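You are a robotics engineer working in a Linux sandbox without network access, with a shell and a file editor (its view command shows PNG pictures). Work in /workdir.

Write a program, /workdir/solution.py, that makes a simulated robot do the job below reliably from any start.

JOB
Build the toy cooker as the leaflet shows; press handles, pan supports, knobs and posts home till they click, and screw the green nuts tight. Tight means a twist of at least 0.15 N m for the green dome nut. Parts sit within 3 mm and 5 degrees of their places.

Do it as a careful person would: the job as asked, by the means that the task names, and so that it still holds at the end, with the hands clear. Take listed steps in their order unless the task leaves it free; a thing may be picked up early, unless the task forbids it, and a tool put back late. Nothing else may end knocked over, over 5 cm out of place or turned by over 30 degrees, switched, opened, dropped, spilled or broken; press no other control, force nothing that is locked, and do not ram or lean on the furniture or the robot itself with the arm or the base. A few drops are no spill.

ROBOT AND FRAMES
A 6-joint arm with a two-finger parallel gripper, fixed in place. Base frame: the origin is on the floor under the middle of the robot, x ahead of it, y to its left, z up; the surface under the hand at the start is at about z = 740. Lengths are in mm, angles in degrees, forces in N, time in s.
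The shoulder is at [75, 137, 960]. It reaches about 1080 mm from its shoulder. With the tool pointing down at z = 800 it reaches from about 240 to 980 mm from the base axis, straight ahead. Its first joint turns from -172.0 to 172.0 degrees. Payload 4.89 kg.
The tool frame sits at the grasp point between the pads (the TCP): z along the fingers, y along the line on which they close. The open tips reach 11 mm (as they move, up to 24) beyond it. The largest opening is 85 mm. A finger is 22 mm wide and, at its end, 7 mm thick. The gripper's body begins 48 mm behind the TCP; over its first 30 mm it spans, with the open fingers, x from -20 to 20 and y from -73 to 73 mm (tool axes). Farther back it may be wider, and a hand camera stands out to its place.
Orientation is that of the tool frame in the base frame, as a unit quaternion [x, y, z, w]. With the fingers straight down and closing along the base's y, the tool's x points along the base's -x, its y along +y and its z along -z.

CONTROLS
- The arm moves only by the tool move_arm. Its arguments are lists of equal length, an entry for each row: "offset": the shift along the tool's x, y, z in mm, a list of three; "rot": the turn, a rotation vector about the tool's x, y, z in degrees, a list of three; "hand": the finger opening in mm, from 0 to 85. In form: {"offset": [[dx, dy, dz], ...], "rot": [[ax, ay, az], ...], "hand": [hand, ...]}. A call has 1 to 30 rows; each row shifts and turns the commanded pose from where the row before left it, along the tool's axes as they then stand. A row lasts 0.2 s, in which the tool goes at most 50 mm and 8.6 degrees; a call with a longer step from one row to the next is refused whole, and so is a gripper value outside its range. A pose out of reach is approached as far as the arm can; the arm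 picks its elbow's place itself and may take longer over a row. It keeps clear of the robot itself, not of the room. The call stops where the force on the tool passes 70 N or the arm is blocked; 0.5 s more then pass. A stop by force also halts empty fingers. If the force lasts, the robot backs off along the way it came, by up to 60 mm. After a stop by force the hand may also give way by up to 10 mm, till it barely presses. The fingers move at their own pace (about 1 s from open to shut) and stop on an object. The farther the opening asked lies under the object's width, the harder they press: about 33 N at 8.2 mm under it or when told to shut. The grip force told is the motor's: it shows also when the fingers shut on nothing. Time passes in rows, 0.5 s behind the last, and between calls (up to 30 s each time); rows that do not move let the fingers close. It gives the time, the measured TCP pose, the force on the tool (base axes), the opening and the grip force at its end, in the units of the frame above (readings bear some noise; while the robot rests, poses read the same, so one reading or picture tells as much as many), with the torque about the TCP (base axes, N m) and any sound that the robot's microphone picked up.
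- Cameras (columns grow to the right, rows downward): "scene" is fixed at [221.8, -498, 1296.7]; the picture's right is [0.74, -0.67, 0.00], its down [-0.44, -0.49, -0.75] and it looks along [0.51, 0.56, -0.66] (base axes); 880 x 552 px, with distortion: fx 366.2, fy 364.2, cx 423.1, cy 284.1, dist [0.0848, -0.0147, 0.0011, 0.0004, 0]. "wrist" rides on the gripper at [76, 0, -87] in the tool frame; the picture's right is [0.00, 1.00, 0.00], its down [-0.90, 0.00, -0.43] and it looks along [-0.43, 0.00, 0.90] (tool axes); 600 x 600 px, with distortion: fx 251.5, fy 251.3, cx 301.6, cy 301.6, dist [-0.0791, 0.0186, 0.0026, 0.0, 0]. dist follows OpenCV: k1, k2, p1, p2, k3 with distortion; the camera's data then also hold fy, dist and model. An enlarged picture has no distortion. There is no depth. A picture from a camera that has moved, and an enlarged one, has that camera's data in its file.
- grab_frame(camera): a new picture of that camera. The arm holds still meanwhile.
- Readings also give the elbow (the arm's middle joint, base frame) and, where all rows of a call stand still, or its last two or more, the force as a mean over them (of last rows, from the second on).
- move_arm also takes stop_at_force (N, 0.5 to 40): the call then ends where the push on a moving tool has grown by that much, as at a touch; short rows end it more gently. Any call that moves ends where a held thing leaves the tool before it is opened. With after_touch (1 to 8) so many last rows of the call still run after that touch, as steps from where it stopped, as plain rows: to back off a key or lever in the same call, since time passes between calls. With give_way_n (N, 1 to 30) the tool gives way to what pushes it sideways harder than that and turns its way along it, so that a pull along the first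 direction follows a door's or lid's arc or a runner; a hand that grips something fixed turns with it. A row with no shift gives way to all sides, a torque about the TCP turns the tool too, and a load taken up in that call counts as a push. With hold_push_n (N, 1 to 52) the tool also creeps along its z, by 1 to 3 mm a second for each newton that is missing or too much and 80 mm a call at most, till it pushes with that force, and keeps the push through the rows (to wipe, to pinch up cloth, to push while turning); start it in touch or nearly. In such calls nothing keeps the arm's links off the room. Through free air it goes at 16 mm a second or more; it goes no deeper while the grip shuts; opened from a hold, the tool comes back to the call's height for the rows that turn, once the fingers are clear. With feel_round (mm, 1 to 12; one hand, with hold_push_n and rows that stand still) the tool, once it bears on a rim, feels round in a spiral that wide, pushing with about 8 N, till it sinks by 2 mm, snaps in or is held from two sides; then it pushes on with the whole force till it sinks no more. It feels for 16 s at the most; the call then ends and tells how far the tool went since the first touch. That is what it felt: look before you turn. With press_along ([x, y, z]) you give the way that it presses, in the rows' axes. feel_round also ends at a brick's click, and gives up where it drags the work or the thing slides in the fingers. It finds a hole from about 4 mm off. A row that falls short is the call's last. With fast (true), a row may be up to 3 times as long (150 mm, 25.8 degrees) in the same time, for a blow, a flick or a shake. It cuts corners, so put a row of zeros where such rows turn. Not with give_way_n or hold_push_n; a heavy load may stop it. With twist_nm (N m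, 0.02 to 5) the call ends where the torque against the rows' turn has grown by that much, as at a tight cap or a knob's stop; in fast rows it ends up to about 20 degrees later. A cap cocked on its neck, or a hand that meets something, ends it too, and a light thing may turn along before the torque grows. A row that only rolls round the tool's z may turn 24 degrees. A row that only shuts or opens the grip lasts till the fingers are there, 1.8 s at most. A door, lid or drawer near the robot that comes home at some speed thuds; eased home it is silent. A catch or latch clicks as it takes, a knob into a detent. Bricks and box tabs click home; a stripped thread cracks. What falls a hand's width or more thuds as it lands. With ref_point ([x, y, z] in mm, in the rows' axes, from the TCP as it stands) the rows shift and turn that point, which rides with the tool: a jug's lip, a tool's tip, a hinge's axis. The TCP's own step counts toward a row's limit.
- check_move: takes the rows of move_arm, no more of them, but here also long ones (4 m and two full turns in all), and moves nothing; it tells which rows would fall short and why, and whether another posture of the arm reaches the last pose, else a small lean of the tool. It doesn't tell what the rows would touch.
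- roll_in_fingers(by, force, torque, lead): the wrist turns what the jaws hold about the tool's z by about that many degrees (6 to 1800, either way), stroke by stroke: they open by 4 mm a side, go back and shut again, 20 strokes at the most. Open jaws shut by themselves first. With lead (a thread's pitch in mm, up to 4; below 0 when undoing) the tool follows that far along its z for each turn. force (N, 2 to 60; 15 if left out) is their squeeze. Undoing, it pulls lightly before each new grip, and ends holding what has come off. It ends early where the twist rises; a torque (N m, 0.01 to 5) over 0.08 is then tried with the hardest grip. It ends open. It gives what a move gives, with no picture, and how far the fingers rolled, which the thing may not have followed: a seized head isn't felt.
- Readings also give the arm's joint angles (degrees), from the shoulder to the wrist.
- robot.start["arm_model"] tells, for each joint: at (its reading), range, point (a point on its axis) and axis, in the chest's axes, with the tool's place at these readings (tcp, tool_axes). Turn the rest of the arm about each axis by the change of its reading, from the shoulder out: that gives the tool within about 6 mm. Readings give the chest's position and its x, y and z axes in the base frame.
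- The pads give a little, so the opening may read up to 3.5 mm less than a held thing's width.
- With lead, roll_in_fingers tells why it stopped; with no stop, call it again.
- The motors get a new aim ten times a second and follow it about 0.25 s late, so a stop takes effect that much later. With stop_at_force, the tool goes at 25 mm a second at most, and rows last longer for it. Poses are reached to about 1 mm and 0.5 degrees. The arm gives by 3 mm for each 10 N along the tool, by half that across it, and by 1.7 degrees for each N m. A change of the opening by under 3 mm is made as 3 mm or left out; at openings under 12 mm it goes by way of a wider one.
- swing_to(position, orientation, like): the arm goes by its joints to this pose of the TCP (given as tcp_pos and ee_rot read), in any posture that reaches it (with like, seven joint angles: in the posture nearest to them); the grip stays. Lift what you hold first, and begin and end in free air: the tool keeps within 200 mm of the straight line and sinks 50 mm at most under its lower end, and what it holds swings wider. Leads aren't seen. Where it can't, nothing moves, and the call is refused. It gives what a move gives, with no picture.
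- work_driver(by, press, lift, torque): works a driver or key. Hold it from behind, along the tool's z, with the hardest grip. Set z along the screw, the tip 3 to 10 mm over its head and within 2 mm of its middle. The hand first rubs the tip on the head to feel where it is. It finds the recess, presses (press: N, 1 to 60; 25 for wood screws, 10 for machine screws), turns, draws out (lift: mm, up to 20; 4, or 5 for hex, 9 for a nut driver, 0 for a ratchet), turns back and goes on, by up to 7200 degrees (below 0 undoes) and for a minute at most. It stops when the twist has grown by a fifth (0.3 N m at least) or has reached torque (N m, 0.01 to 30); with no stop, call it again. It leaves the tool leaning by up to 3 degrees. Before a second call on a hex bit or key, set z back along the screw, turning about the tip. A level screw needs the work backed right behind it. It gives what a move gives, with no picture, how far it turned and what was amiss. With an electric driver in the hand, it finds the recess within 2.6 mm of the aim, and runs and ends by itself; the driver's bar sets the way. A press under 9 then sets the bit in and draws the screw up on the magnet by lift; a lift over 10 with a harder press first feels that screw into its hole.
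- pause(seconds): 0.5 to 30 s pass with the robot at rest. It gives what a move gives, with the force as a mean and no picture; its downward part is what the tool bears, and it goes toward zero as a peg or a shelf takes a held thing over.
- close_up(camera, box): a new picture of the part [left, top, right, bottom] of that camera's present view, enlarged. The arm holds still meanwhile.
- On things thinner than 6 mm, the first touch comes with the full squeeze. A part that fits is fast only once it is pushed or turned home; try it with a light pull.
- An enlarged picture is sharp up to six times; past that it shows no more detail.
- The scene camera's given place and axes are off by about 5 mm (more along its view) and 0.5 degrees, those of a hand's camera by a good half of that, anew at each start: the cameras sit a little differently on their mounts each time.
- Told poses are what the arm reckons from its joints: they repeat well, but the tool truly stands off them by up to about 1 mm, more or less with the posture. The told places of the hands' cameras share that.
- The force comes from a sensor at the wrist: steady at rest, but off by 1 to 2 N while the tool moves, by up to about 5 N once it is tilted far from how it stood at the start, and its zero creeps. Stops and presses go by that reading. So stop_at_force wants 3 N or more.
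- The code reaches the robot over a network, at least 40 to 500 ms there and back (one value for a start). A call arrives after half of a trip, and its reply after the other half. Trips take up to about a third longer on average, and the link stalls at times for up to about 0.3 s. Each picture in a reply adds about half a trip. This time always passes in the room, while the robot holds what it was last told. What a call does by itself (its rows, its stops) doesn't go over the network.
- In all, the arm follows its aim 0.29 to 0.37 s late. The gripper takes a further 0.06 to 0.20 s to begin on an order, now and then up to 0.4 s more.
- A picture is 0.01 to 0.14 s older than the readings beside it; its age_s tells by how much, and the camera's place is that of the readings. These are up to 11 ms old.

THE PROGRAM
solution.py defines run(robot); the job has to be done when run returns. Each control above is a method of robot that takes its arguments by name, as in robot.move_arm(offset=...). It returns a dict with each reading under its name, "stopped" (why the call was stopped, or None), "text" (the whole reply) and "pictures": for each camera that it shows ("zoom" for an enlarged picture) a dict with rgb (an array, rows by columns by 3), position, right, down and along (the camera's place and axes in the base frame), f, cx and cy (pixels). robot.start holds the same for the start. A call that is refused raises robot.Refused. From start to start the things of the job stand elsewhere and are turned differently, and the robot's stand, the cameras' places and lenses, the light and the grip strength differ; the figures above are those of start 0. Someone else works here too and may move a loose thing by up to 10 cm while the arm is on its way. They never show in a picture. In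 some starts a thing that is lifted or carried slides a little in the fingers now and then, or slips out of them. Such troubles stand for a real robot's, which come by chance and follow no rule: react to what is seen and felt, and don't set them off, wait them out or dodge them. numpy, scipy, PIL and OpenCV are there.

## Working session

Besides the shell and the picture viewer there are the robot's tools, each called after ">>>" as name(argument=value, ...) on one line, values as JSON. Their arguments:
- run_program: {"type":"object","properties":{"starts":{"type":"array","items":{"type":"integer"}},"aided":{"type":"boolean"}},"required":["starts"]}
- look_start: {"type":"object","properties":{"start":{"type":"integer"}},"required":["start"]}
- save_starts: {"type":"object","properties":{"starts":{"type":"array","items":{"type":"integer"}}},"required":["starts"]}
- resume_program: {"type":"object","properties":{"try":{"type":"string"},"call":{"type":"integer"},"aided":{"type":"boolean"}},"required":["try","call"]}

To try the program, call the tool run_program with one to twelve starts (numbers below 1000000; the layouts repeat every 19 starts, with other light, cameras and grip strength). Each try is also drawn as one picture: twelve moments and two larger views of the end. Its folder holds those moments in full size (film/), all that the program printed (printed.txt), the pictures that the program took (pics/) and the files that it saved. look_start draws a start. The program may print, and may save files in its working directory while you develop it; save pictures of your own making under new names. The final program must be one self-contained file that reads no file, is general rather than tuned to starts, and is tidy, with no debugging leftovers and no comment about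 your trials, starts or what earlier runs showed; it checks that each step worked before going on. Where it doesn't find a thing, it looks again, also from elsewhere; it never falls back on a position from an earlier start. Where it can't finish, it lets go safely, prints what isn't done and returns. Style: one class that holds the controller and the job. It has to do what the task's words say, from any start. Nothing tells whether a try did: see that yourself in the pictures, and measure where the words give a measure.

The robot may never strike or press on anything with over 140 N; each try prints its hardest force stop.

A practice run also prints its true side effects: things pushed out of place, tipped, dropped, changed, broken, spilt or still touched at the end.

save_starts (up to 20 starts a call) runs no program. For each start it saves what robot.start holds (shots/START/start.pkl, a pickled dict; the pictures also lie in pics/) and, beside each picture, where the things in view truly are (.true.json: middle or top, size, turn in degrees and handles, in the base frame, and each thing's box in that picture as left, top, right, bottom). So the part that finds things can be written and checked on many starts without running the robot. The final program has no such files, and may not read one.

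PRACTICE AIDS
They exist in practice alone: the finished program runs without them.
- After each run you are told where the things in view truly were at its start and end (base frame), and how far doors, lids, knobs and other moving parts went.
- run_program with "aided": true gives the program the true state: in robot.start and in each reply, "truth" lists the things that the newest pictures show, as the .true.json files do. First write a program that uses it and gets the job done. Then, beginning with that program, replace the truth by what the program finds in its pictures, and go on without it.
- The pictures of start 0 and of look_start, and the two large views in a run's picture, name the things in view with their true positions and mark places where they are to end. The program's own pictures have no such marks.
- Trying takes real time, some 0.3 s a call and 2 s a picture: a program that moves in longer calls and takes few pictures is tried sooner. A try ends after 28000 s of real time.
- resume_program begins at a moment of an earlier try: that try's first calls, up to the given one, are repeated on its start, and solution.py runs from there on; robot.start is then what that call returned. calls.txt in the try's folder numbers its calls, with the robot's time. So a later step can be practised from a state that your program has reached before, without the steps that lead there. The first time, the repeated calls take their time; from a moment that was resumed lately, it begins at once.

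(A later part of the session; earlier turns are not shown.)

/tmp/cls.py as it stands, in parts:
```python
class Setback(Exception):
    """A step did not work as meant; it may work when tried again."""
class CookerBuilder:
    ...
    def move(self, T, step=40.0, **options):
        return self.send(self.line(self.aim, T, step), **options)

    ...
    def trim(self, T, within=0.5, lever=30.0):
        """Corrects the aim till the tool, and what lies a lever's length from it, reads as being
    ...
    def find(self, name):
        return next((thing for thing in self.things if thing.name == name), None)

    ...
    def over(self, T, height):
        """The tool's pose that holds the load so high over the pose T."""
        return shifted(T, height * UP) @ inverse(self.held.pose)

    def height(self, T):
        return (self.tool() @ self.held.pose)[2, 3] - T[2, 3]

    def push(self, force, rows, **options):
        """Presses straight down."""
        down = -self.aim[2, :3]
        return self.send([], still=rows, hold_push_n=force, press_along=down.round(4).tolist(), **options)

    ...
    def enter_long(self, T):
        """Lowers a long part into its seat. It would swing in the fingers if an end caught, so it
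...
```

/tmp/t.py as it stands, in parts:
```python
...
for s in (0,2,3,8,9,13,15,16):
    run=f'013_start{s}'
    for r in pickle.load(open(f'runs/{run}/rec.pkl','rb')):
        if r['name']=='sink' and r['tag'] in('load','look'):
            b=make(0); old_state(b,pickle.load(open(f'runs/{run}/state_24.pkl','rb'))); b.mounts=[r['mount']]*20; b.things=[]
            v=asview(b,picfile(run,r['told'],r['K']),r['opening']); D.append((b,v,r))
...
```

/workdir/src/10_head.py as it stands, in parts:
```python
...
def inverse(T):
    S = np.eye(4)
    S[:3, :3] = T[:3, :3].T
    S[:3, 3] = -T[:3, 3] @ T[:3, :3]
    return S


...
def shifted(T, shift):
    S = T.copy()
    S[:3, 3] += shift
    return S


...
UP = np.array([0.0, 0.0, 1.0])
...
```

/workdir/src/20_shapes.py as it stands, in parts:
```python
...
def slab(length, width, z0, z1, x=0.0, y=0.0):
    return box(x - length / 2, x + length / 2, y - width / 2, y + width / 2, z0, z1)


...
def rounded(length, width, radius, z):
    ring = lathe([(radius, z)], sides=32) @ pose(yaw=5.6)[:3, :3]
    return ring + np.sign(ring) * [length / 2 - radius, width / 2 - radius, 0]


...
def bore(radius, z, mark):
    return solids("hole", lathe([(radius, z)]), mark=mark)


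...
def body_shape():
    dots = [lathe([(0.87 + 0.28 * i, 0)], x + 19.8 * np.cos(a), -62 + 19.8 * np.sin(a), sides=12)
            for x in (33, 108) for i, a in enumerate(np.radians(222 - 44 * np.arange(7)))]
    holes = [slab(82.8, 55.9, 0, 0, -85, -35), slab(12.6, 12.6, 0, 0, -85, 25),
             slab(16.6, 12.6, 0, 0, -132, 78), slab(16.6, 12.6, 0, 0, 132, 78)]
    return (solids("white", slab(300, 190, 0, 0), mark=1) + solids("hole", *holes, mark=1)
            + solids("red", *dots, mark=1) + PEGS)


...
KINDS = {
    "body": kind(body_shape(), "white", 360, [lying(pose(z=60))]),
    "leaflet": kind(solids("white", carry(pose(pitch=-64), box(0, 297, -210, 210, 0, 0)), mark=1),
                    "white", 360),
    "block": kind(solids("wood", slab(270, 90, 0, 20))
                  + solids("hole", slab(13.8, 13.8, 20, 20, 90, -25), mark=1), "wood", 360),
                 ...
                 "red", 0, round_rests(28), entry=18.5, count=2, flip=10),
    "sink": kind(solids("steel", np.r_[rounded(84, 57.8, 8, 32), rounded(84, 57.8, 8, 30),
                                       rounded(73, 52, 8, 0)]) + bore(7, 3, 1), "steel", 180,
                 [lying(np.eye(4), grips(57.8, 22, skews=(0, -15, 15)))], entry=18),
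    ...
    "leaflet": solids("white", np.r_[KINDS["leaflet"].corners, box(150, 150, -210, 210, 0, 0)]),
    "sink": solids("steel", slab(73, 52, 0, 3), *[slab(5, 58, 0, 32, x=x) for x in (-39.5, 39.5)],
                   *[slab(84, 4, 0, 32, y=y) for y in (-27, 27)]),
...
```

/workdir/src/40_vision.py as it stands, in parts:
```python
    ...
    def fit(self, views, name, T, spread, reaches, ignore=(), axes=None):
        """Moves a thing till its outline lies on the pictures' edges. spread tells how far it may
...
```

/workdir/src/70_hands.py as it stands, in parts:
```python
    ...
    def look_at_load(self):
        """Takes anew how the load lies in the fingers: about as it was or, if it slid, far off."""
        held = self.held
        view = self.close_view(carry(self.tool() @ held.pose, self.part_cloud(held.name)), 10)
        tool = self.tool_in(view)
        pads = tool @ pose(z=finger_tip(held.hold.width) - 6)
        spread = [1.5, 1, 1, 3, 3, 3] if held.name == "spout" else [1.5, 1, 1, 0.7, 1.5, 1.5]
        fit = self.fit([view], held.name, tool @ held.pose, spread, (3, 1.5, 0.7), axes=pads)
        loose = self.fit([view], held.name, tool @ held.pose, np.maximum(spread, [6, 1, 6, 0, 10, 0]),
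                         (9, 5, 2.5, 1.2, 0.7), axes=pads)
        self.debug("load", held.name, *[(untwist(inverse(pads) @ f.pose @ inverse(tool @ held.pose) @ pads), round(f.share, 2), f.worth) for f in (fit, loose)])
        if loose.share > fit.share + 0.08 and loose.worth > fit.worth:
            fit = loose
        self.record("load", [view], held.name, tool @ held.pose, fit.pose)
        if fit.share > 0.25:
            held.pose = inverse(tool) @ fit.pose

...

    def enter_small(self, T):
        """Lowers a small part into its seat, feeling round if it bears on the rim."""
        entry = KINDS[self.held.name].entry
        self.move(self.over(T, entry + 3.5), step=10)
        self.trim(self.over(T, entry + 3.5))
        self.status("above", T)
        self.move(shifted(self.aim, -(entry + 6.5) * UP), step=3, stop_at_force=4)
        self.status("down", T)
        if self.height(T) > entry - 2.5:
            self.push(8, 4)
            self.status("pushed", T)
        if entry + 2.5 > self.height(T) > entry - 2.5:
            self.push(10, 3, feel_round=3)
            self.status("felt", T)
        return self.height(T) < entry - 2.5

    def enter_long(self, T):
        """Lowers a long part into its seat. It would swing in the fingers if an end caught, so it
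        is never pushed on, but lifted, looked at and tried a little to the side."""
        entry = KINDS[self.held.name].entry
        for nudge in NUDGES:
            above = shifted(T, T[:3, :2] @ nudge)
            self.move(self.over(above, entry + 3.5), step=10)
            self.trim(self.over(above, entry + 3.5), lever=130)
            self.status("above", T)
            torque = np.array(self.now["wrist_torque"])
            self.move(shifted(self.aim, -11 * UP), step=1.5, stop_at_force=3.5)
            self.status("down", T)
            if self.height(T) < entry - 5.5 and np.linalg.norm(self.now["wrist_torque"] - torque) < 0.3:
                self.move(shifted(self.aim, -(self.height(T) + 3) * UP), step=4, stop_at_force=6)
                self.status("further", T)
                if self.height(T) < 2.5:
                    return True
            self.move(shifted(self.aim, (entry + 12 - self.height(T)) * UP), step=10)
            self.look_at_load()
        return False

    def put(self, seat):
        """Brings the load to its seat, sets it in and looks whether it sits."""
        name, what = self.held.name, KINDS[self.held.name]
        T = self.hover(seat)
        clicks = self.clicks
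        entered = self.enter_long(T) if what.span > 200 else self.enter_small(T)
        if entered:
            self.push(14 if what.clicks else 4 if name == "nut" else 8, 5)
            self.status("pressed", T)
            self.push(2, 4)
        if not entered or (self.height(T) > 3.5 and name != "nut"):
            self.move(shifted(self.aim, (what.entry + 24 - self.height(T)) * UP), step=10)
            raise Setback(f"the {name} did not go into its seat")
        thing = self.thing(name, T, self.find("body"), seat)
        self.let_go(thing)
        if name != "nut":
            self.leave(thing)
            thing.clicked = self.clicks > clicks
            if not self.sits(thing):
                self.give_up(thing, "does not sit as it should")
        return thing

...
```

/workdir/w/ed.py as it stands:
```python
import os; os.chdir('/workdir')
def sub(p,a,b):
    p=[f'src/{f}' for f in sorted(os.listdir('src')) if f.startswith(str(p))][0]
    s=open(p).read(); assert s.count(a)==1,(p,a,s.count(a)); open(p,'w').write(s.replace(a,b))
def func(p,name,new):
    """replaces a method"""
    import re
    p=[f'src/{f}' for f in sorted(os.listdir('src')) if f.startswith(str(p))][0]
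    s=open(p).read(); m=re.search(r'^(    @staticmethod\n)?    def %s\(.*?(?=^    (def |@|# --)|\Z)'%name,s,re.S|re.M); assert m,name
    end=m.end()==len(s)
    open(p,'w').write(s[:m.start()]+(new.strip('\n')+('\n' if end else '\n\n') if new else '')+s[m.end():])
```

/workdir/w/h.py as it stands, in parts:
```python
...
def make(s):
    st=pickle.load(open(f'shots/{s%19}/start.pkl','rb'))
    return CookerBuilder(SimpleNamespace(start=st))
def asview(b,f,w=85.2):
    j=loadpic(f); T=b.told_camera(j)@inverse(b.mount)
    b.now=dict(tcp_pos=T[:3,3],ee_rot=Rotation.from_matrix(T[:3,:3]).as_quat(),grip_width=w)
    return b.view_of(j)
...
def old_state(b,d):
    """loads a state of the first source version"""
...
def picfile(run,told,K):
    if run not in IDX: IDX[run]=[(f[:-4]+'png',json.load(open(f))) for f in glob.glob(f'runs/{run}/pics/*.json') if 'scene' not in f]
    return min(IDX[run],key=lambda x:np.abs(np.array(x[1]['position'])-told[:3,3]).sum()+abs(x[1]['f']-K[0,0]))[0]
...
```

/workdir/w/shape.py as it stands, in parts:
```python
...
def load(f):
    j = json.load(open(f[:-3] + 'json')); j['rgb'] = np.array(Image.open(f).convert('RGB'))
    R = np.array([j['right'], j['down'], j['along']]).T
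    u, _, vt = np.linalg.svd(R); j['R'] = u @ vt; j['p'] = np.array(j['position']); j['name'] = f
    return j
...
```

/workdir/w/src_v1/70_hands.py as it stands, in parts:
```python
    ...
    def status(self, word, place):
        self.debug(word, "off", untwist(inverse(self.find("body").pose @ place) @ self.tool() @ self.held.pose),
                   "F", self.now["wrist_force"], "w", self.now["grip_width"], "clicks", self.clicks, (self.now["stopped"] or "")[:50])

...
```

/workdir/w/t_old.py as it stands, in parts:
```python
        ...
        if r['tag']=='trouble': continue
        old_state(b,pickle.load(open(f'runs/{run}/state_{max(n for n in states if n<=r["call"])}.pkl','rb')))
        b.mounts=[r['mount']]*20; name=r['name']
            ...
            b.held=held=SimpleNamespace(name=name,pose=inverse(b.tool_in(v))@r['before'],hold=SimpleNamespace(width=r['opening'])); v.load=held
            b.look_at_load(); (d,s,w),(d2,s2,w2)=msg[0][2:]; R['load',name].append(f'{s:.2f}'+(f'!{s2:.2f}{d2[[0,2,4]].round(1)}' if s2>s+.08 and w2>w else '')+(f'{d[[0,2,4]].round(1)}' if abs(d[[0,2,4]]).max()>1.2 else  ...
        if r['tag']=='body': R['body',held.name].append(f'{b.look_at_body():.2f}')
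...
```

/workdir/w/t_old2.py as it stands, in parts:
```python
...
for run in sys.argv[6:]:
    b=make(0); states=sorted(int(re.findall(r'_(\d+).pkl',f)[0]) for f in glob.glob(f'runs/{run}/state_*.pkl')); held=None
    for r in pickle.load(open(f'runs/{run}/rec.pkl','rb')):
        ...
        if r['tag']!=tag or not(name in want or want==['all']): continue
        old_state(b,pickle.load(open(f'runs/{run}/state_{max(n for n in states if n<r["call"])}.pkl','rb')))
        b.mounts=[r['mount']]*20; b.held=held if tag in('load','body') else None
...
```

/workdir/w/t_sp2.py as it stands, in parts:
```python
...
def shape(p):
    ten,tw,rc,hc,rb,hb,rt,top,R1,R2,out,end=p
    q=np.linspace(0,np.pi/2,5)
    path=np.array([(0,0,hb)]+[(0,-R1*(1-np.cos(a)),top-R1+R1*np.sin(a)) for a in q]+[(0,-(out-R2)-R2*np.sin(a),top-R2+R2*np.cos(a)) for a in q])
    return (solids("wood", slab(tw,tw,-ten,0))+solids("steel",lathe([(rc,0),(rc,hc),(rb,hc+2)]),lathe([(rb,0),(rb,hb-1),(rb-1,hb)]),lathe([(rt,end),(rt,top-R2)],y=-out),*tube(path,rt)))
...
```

View /workdir/w/a.png

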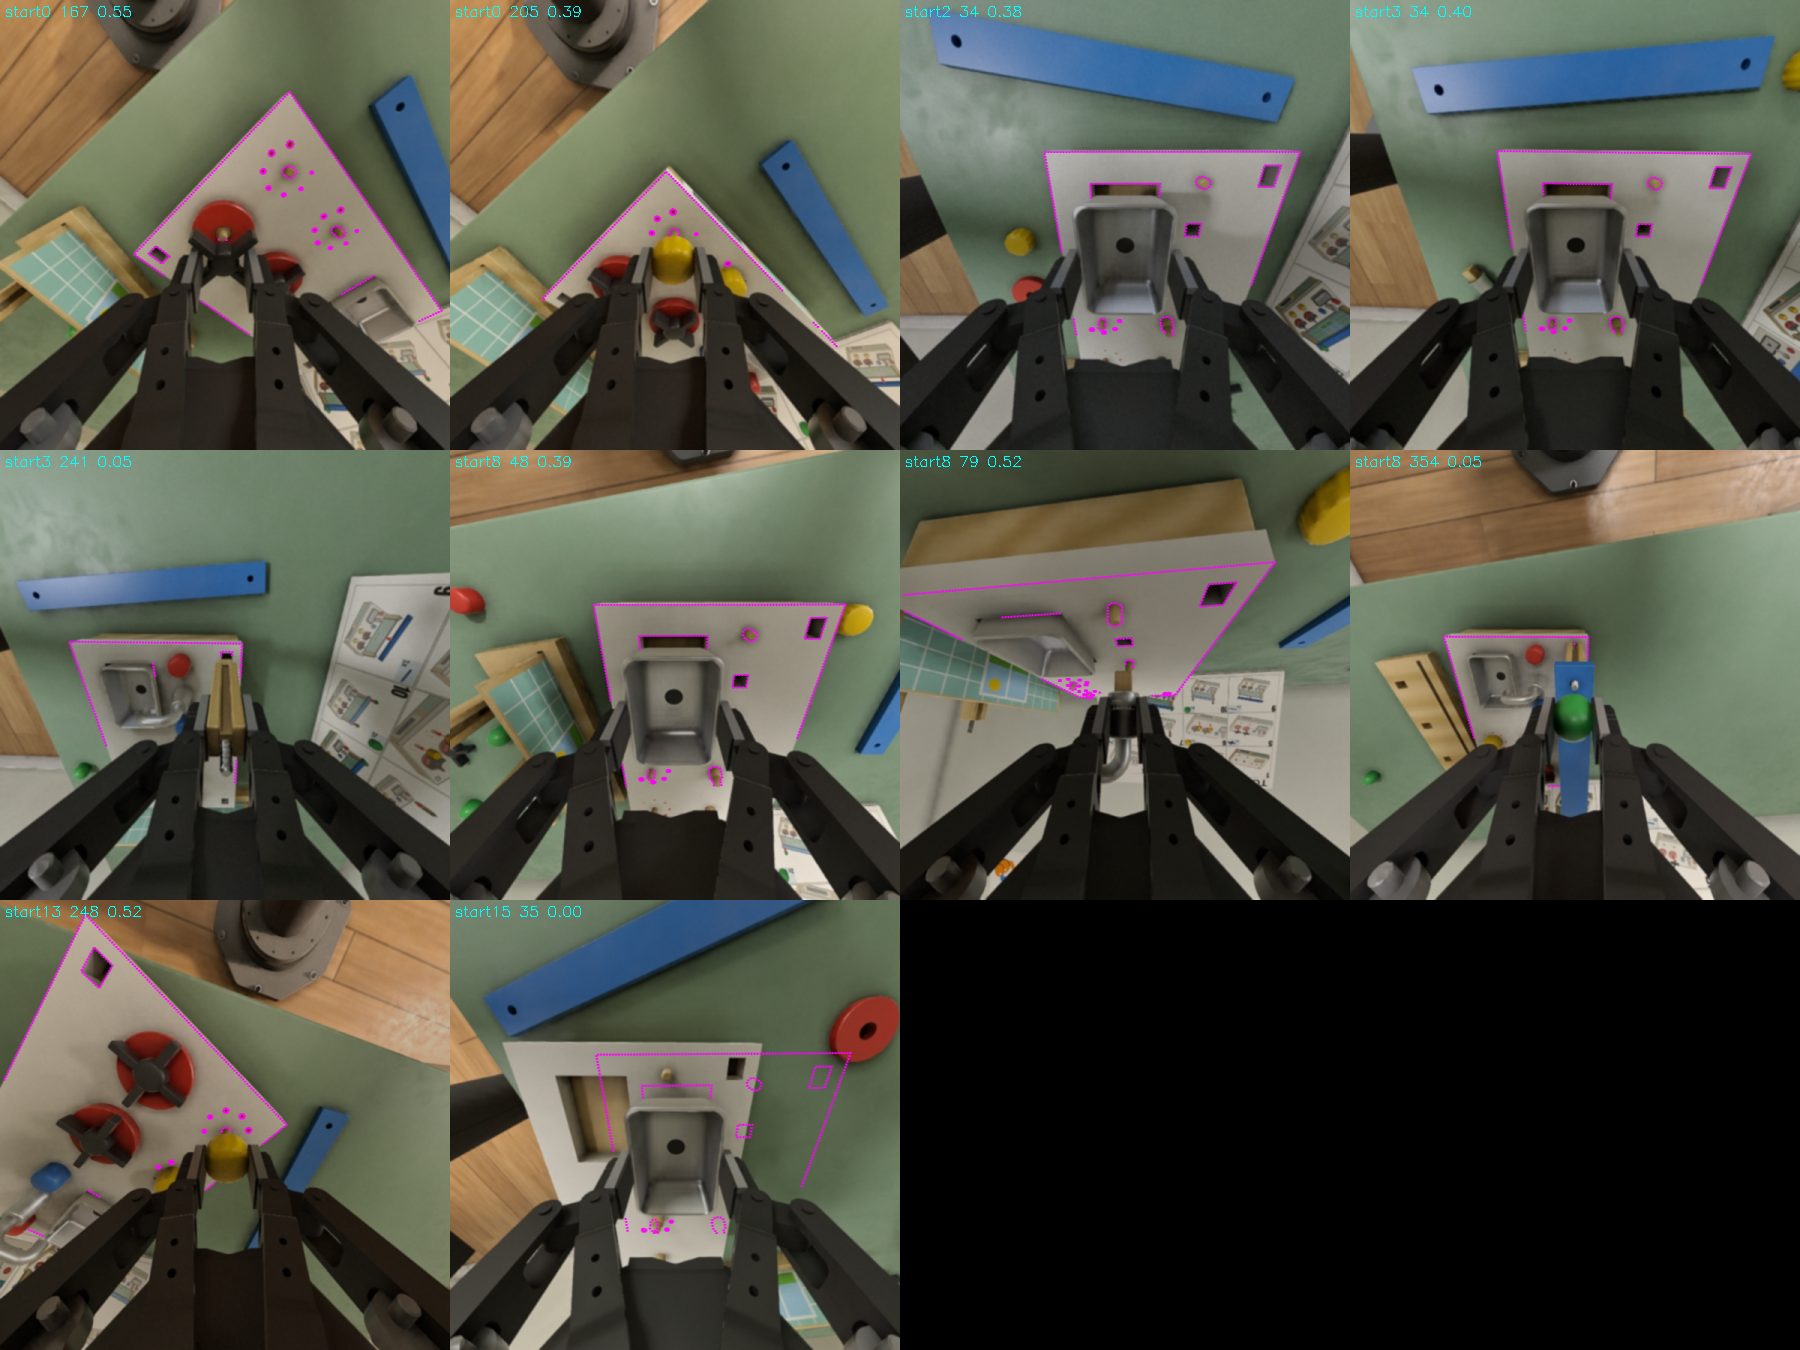

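```bash
cd /workdir && sed -i "s#open(f'runs/{run}/state_24.pkl','rb')#open(sorted(glob.glob(f'runs/{run}/state_2?.pkl'))[0],'rb')#" /tmp/t.py && (python3 /tmp/t.py > /tmp/a.txt 2>&1 &) ; cat > /tmp/t2.py <<'EOF'
exec(open('w/h.py').read())
import re
D=[]
for s,calls in ((0,(167,205)),(2,(34,)),(3,(34,241)),(8,(48,79,354)),(13,(248,))):
    run=f'013_start{s}'; states=sorted(int(re.findall(r'_(\d+).pkl',f)[0]) for f in glob.glob(f'runs/{run}/state_*.pkl'))
    for r in pickle.load(open(f'runs/{run}/rec.pkl','rb')):
        if r['tag']=='load': held=SimpleNamespace(name=r['name'],pose=inverse(r['told']@inverse(r['mount']))@r['after'],hold=None)
        if r['tag']=='body' and r['call'] in calls:
            b=make(0); old_state(b,pickle.load(open(f'runs/{run}/state_{max(n for n in states if n<r["call"])}.pkl','rb'))); b.mounts=[r['mount']]*20; b.held=held
            D.append((b,asview(b,picfile(run,r['told'],r['K']),r['opening']),r))
for th in (0,8,10,11,12,13,14,16):
    KINDS['body'].shape[0].corners=slab(300,190,-th,0)
    F=[b.fit([v],'body',r['before'],[2,2,1,0,0,.7],(3,1.5,.8),[b.find('body')]) for b,v,r in D]
    print(th,np.round([f.share for f in F],2),sum(f.worth for f in F))
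EOF
python3 /tmp/t2.py; sleep 100; cat /tmp/a.txt
```

```text
0 [0.55 0.39 0.38 0.4  0.05 0.39 0.52 0.05 0.52] 1039
8 [0.71 0.65 0.97 1.   0.84 0.45 0.15 0.08 0.79] 1478
10 [0.97 0.46 0.99 1.   0.87 0.75 0.15 0.08 0.8 ] 1589
11 [0.97 0.47 0.99 1.   0.87 0.79 0.16 0.12 0.9 ] 1636
12 [0.97 0.53 1.   1.   0.87 0.87 0.15 0.5  0.99] 1744
13 [0.97 0.55 1.   1.   0.88 0.99 0.16 0.83 0.99] 1836
14 [0.97 0.57 1.   1.   0.88 0.99 0.16 0.83 0.99] 1842
16 [0.97 0.66 1.   1.   0.91 1.   0.65 0.99 0.99] 2041
0.5592796766641259
[74.5 52.   8.   7.   4.5 84.6 57.8  8.   2. ] 0.6959936349582984 [0.73 0.77 0.59 0.9  0.57 0.72 0.72 0.38 0.58 0.77 0.54 0.86 0.59 0.78 0.78 0.81 0.6  0.84]
[74.5  52.    8.    7.17  5.2  84.6  57.8   8.7   2.  ] 0.709009019653412 [0.79 0.79 0.6  0.83 0.57 0.73 0.75 0.36 0.6  0.78 0.55 0.85 0.58 0.78 0.87 0.83 0.61 0.9 ]
```

```bash
cd /workdir && sed -i 's/for th in (0,8,10,11,12,13,14,16)/for th in (15,16,17,18,19,20,22)/' /tmp/t2.py && python3 /tmp/t2.py
```

```text
15 [0.97 0.63 1.   1.   0.89 1.   0.16 0.83 0.99] 1855
16 [0.97 0.66 1.   1.   0.91 1.   0.65 0.99 0.99] 2041
17 [0.97 0.67 1.   1.   0.9  1.   0.68 0.99 0.99] 2080
18 [0.97 0.67 1.   1.   0.89 1.   0.97 0.99 0.99] 2122
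19 [0.97 0.69 1.   1.   0.89 1.   0.68 0.99 0.99] 2086
20 [0.97 0.69 1.   1.   0.89 1.   0.17 0.99 0.99] 1886
22 [0.96 0.69 1.   1.   0.87 1.   0.16 0.99 0.99] 1886
```

```bash
cd /workdir && python3 - <<'EOF'
exec(open('/workdir/w/ed.py').read())
sub(20,'slab(300, 190, 0, 0), mark=1)','slab(300, 190, -18, 0), mark=1)')
sub(20,'''np.r_[rounded(84, 57.8, 8, 32), rounded(84, 57.8, 8, 30),
                                       rounded(73, 52, 8, 0)]) + bore(7, 3, 1)''','''np.r_[rounded(84.6, 57.8, 8.5, 32), rounded(84.6, 57.8, 8.5, 30),
                                       rounded(74.5, 52, 8, 0)]) + bore(7.2, 5, 1)''')
sub(20,'slab(73, 52, 0, 3)','slab(74, 52, 0, 5)')
sub(70,'loose.share > fit.share + 0.08 and','loose.share > fit.share + 0.25 and')
func(70,'enter_small','''
    def enter_small(self, T):
        """Lowers a small part into its seat, feeling round if it bears on the rim."""
        entry, inside = KINDS[self.held.name].entry, 7 if self.held.name == "nut" else 4.5
        self.move(self.over(T, entry + 4), step=10)
        self.trim(self.over(T, entry + 4))
        self.status("above", T)
        self.move(shifted(self.aim, -(entry + 7) * UP), step=3, stop_at_force=4)
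        self.status("down", T)
        if self.height(T) > inside:
            self.push(8, 5)
            self.status("pushed", T)
        if inside < self.height(T) < entry + 6:
            self.push(10, 3, feel_round=3.5)
            self.status("felt", T)
        return self.height(T) < inside
''')
sub(70,'''        entered = self.enter_long(T) if what.span > 200 else self.enter_small(T)
        if entered:
            self.push(14 if what.clicks else 4 if name == "nut" else 8, 5)
            self.status("pressed", T)
            self.push(2, 4)
        if not entered or (self.height(T) > 3.5 and name != "nut"):
            self.move(shifted(self.aim, (what.entry + 24 - self.height(T)) * UP), step=10)
            raise Setback(f"the {name} did not go into its seat")
''','''        if not (self.enter_long(T) if what.span > 200 else self.enter_small(T)):
            self.move(shifted(self.aim, (what.entry + 24 - self.height(T)) * UP), step=10)
            raise Setback(f"the {name} did not go into its seat")
        self.push(14 if what.clicks else 4 if name == "nut" else 8, 5)
        self.status("pressed", T)
        self.push(2, 4)
''')
sub(70,'''                if self.height(T) < 2.5:''','''                if self.height(T) < 4.5:''')
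EOF
sed -i 's/max(n for n in states if n<=r\["call"\])/max(n for n in states if n<r["call"])/; s/s2>s+.08/s2>s+.25/' w/t_old.py; python3 w/t_old.py 013_start{0,2,3,8,9,13,15,16} | grep -v "look [brkn]"
```

```text
body blue handle : 0.98 0.99 0.99 0.98 0.99 0.90
body knob : 0.87 0.67 0.84 0.78 0.86 0.81 0.99 1.00 0.84 0.78 0.99 0.99
body nut : 0.93 0.98 0.94 0.97 0.99 0.95 0.86 1.00 0.94 0.97
body panel : 0.85 0.86 0.87 0.77 0.98
body post : 0.99 0.95 0.90 0.97 0.99 0.95 0.96 0.88 0.99 0.98
body rail : 0.77 0.84 0.85 0.83 0.99
body red handle : 0.79 0.79 0.93 0.99 0.77 0.87
body ring : 0.97 0.95 1.00 1.00 0.99 0.97 0.99 0.99 0.99 0.96 0.96 0.96
body sink : 0.91 1.00 1.00 1.00 0.90 0.89 0.00 0.99
body spout : 0.91 0.98 0.94 0.97 0.97 0.90
body support : 0.97 0.97 0.99 1.00 0.99 0.72 0.95 0.95 0.98 0.95 0.96 0.98
load blue handle : 0.87 0.96 0.83 0.85 0.93 0.98 0.93
load knob : 0.95 0.98 0.85 0.92 0.81 0.84 0.94 0.89 0.99 0.93 0.81 0.95 0.95
load nut : 0.77 0.61 0.73 0.87 0.78[-1.7 -2.1  0.6] 0.62[ 0.1  0.1 -1.2] 0.65 0.92 0.92[-1.7 -1.   0.4] 0.69 0.77
load panel : 0.78 0.88 0.96 0.97 0.78
load post : 0.39 0.39 0.93 0.41 0.91 0.41[0.9 0.  2.1] 0.25!0.55[-1.3  5.1  0.2] 0.47 0.71 0.91
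load rail : 0.98 0.44 0.92 0.46 0.55 0.46 0.44
load red handle : 0.96 0.94 0.99 0.99 0.93 0.91
load ring : 0.97 0.95 0.96 0.94 0.96 0.96 0.96 0.96 0.96 0.95 0.95 0.95
load sink : 0.77 0.85[0.  1.1 1.6] 0.72[-0.1  1.8  1.2] 0.36 0.77 0.83 0.78 0.86 0.87
load spout : 0.39[-1.5 -0.6 -0.6] 0.71 0.68 0.67[-2.3 -0.9 -0.8] 0.60[ 0.5  0.9 -3.2] 0.60[-1.7 -0.4 -1.3] 0.73[-1.6 -0.5 -1.7] 0.68 0.71[ 0.7 -0.5 -2.9]
load support : 0.57 0.57 0.64 0.62 0.61 0.59 0.59 0.61 0.99 0.52 0.53 0.59 0.99 0.58
look panel : 0.91 0.97 0.97 0.97 0.97 0.97
look post : 0.67 0.72 0.69 0.96 0.70 0.94 0.66 0.71 0.66 0.85
look sink : 0.80 0.60 0.56 0.75 0.59 0.55 0.59 0.87 0.59
look spout : 0.74 0.88 0.57 0.79 0.77 0.95 0.85 0.64 0.54 0.72
look support : 0.78 0.70 0.94 0.89 0.96 0.97 0.95 0.97 0.97 0.88 0.91 0.86 0.98 0.79
sits blue handle : 1.00 0.98 0.99 0.94 0.94 1.00
sits knob : 0.90 0.94 0.94 0.91 0.91 0.91 0.88 0.93 0.93 0.94 0.92
sits panel : 0.00 0.96 0.00 0.94 0.96
sits post : 0.68 0.99 0.95[ 2.  -2.2  0.8] 0.69[1.5 0.  0.7] 0.95 0.93 0.68 0.86 0.92 0.95
sits rail : 0.95 1.00 0.95 1.00 0.95
sits red handle : 0.97 0.87 0.81 1.00 0.83 1.00
sits ring : 0.97 0.96 0.92 0.92 0.91 0.94 0.94 0.95 0.96 0.91 0.96 0.96
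sits sink : 0.89[0.8 0.9 2.5] 0.78[0.8 2.3 0.6] 0.88[1.  0.8 2.2] 0.90[1.6 1.4 2.3] 0.71 0.89[0.8 0.8 2.1] 0.89[0.6 0.5 1.7]
sits spout : 0.07 0.73 0.65[0.3 1.6 1.1] 0.73[0.8 1.6 1.4] 0.67[1.6 1.  0.8] 0.87
sits support : 0.58 0.57 0.56 0.58 0.58 0.59 0.44 0.28 0.34 0.48 0.53 0.54
```

```bash
cd /workdir && python3 w/t_old2.py load post,nut 400 4 0.62 013_start{0,2,3,8,9,13} && cp w/a.png w/b.png && python3 w/t_old2.py built panel,support 400 4 0.35 013_start{0,2,3,8,9,13} && python3 -c "
from PIL import Image
a=Image.open('w/b.png');b=Image.open('w/a.png');c=Image.new('RGB',(1600,a.height+b.height));c.paste(a,(0,0));c.paste(b,(0,a.height));c.save('w/a.png')"
```

```text
8
4
```

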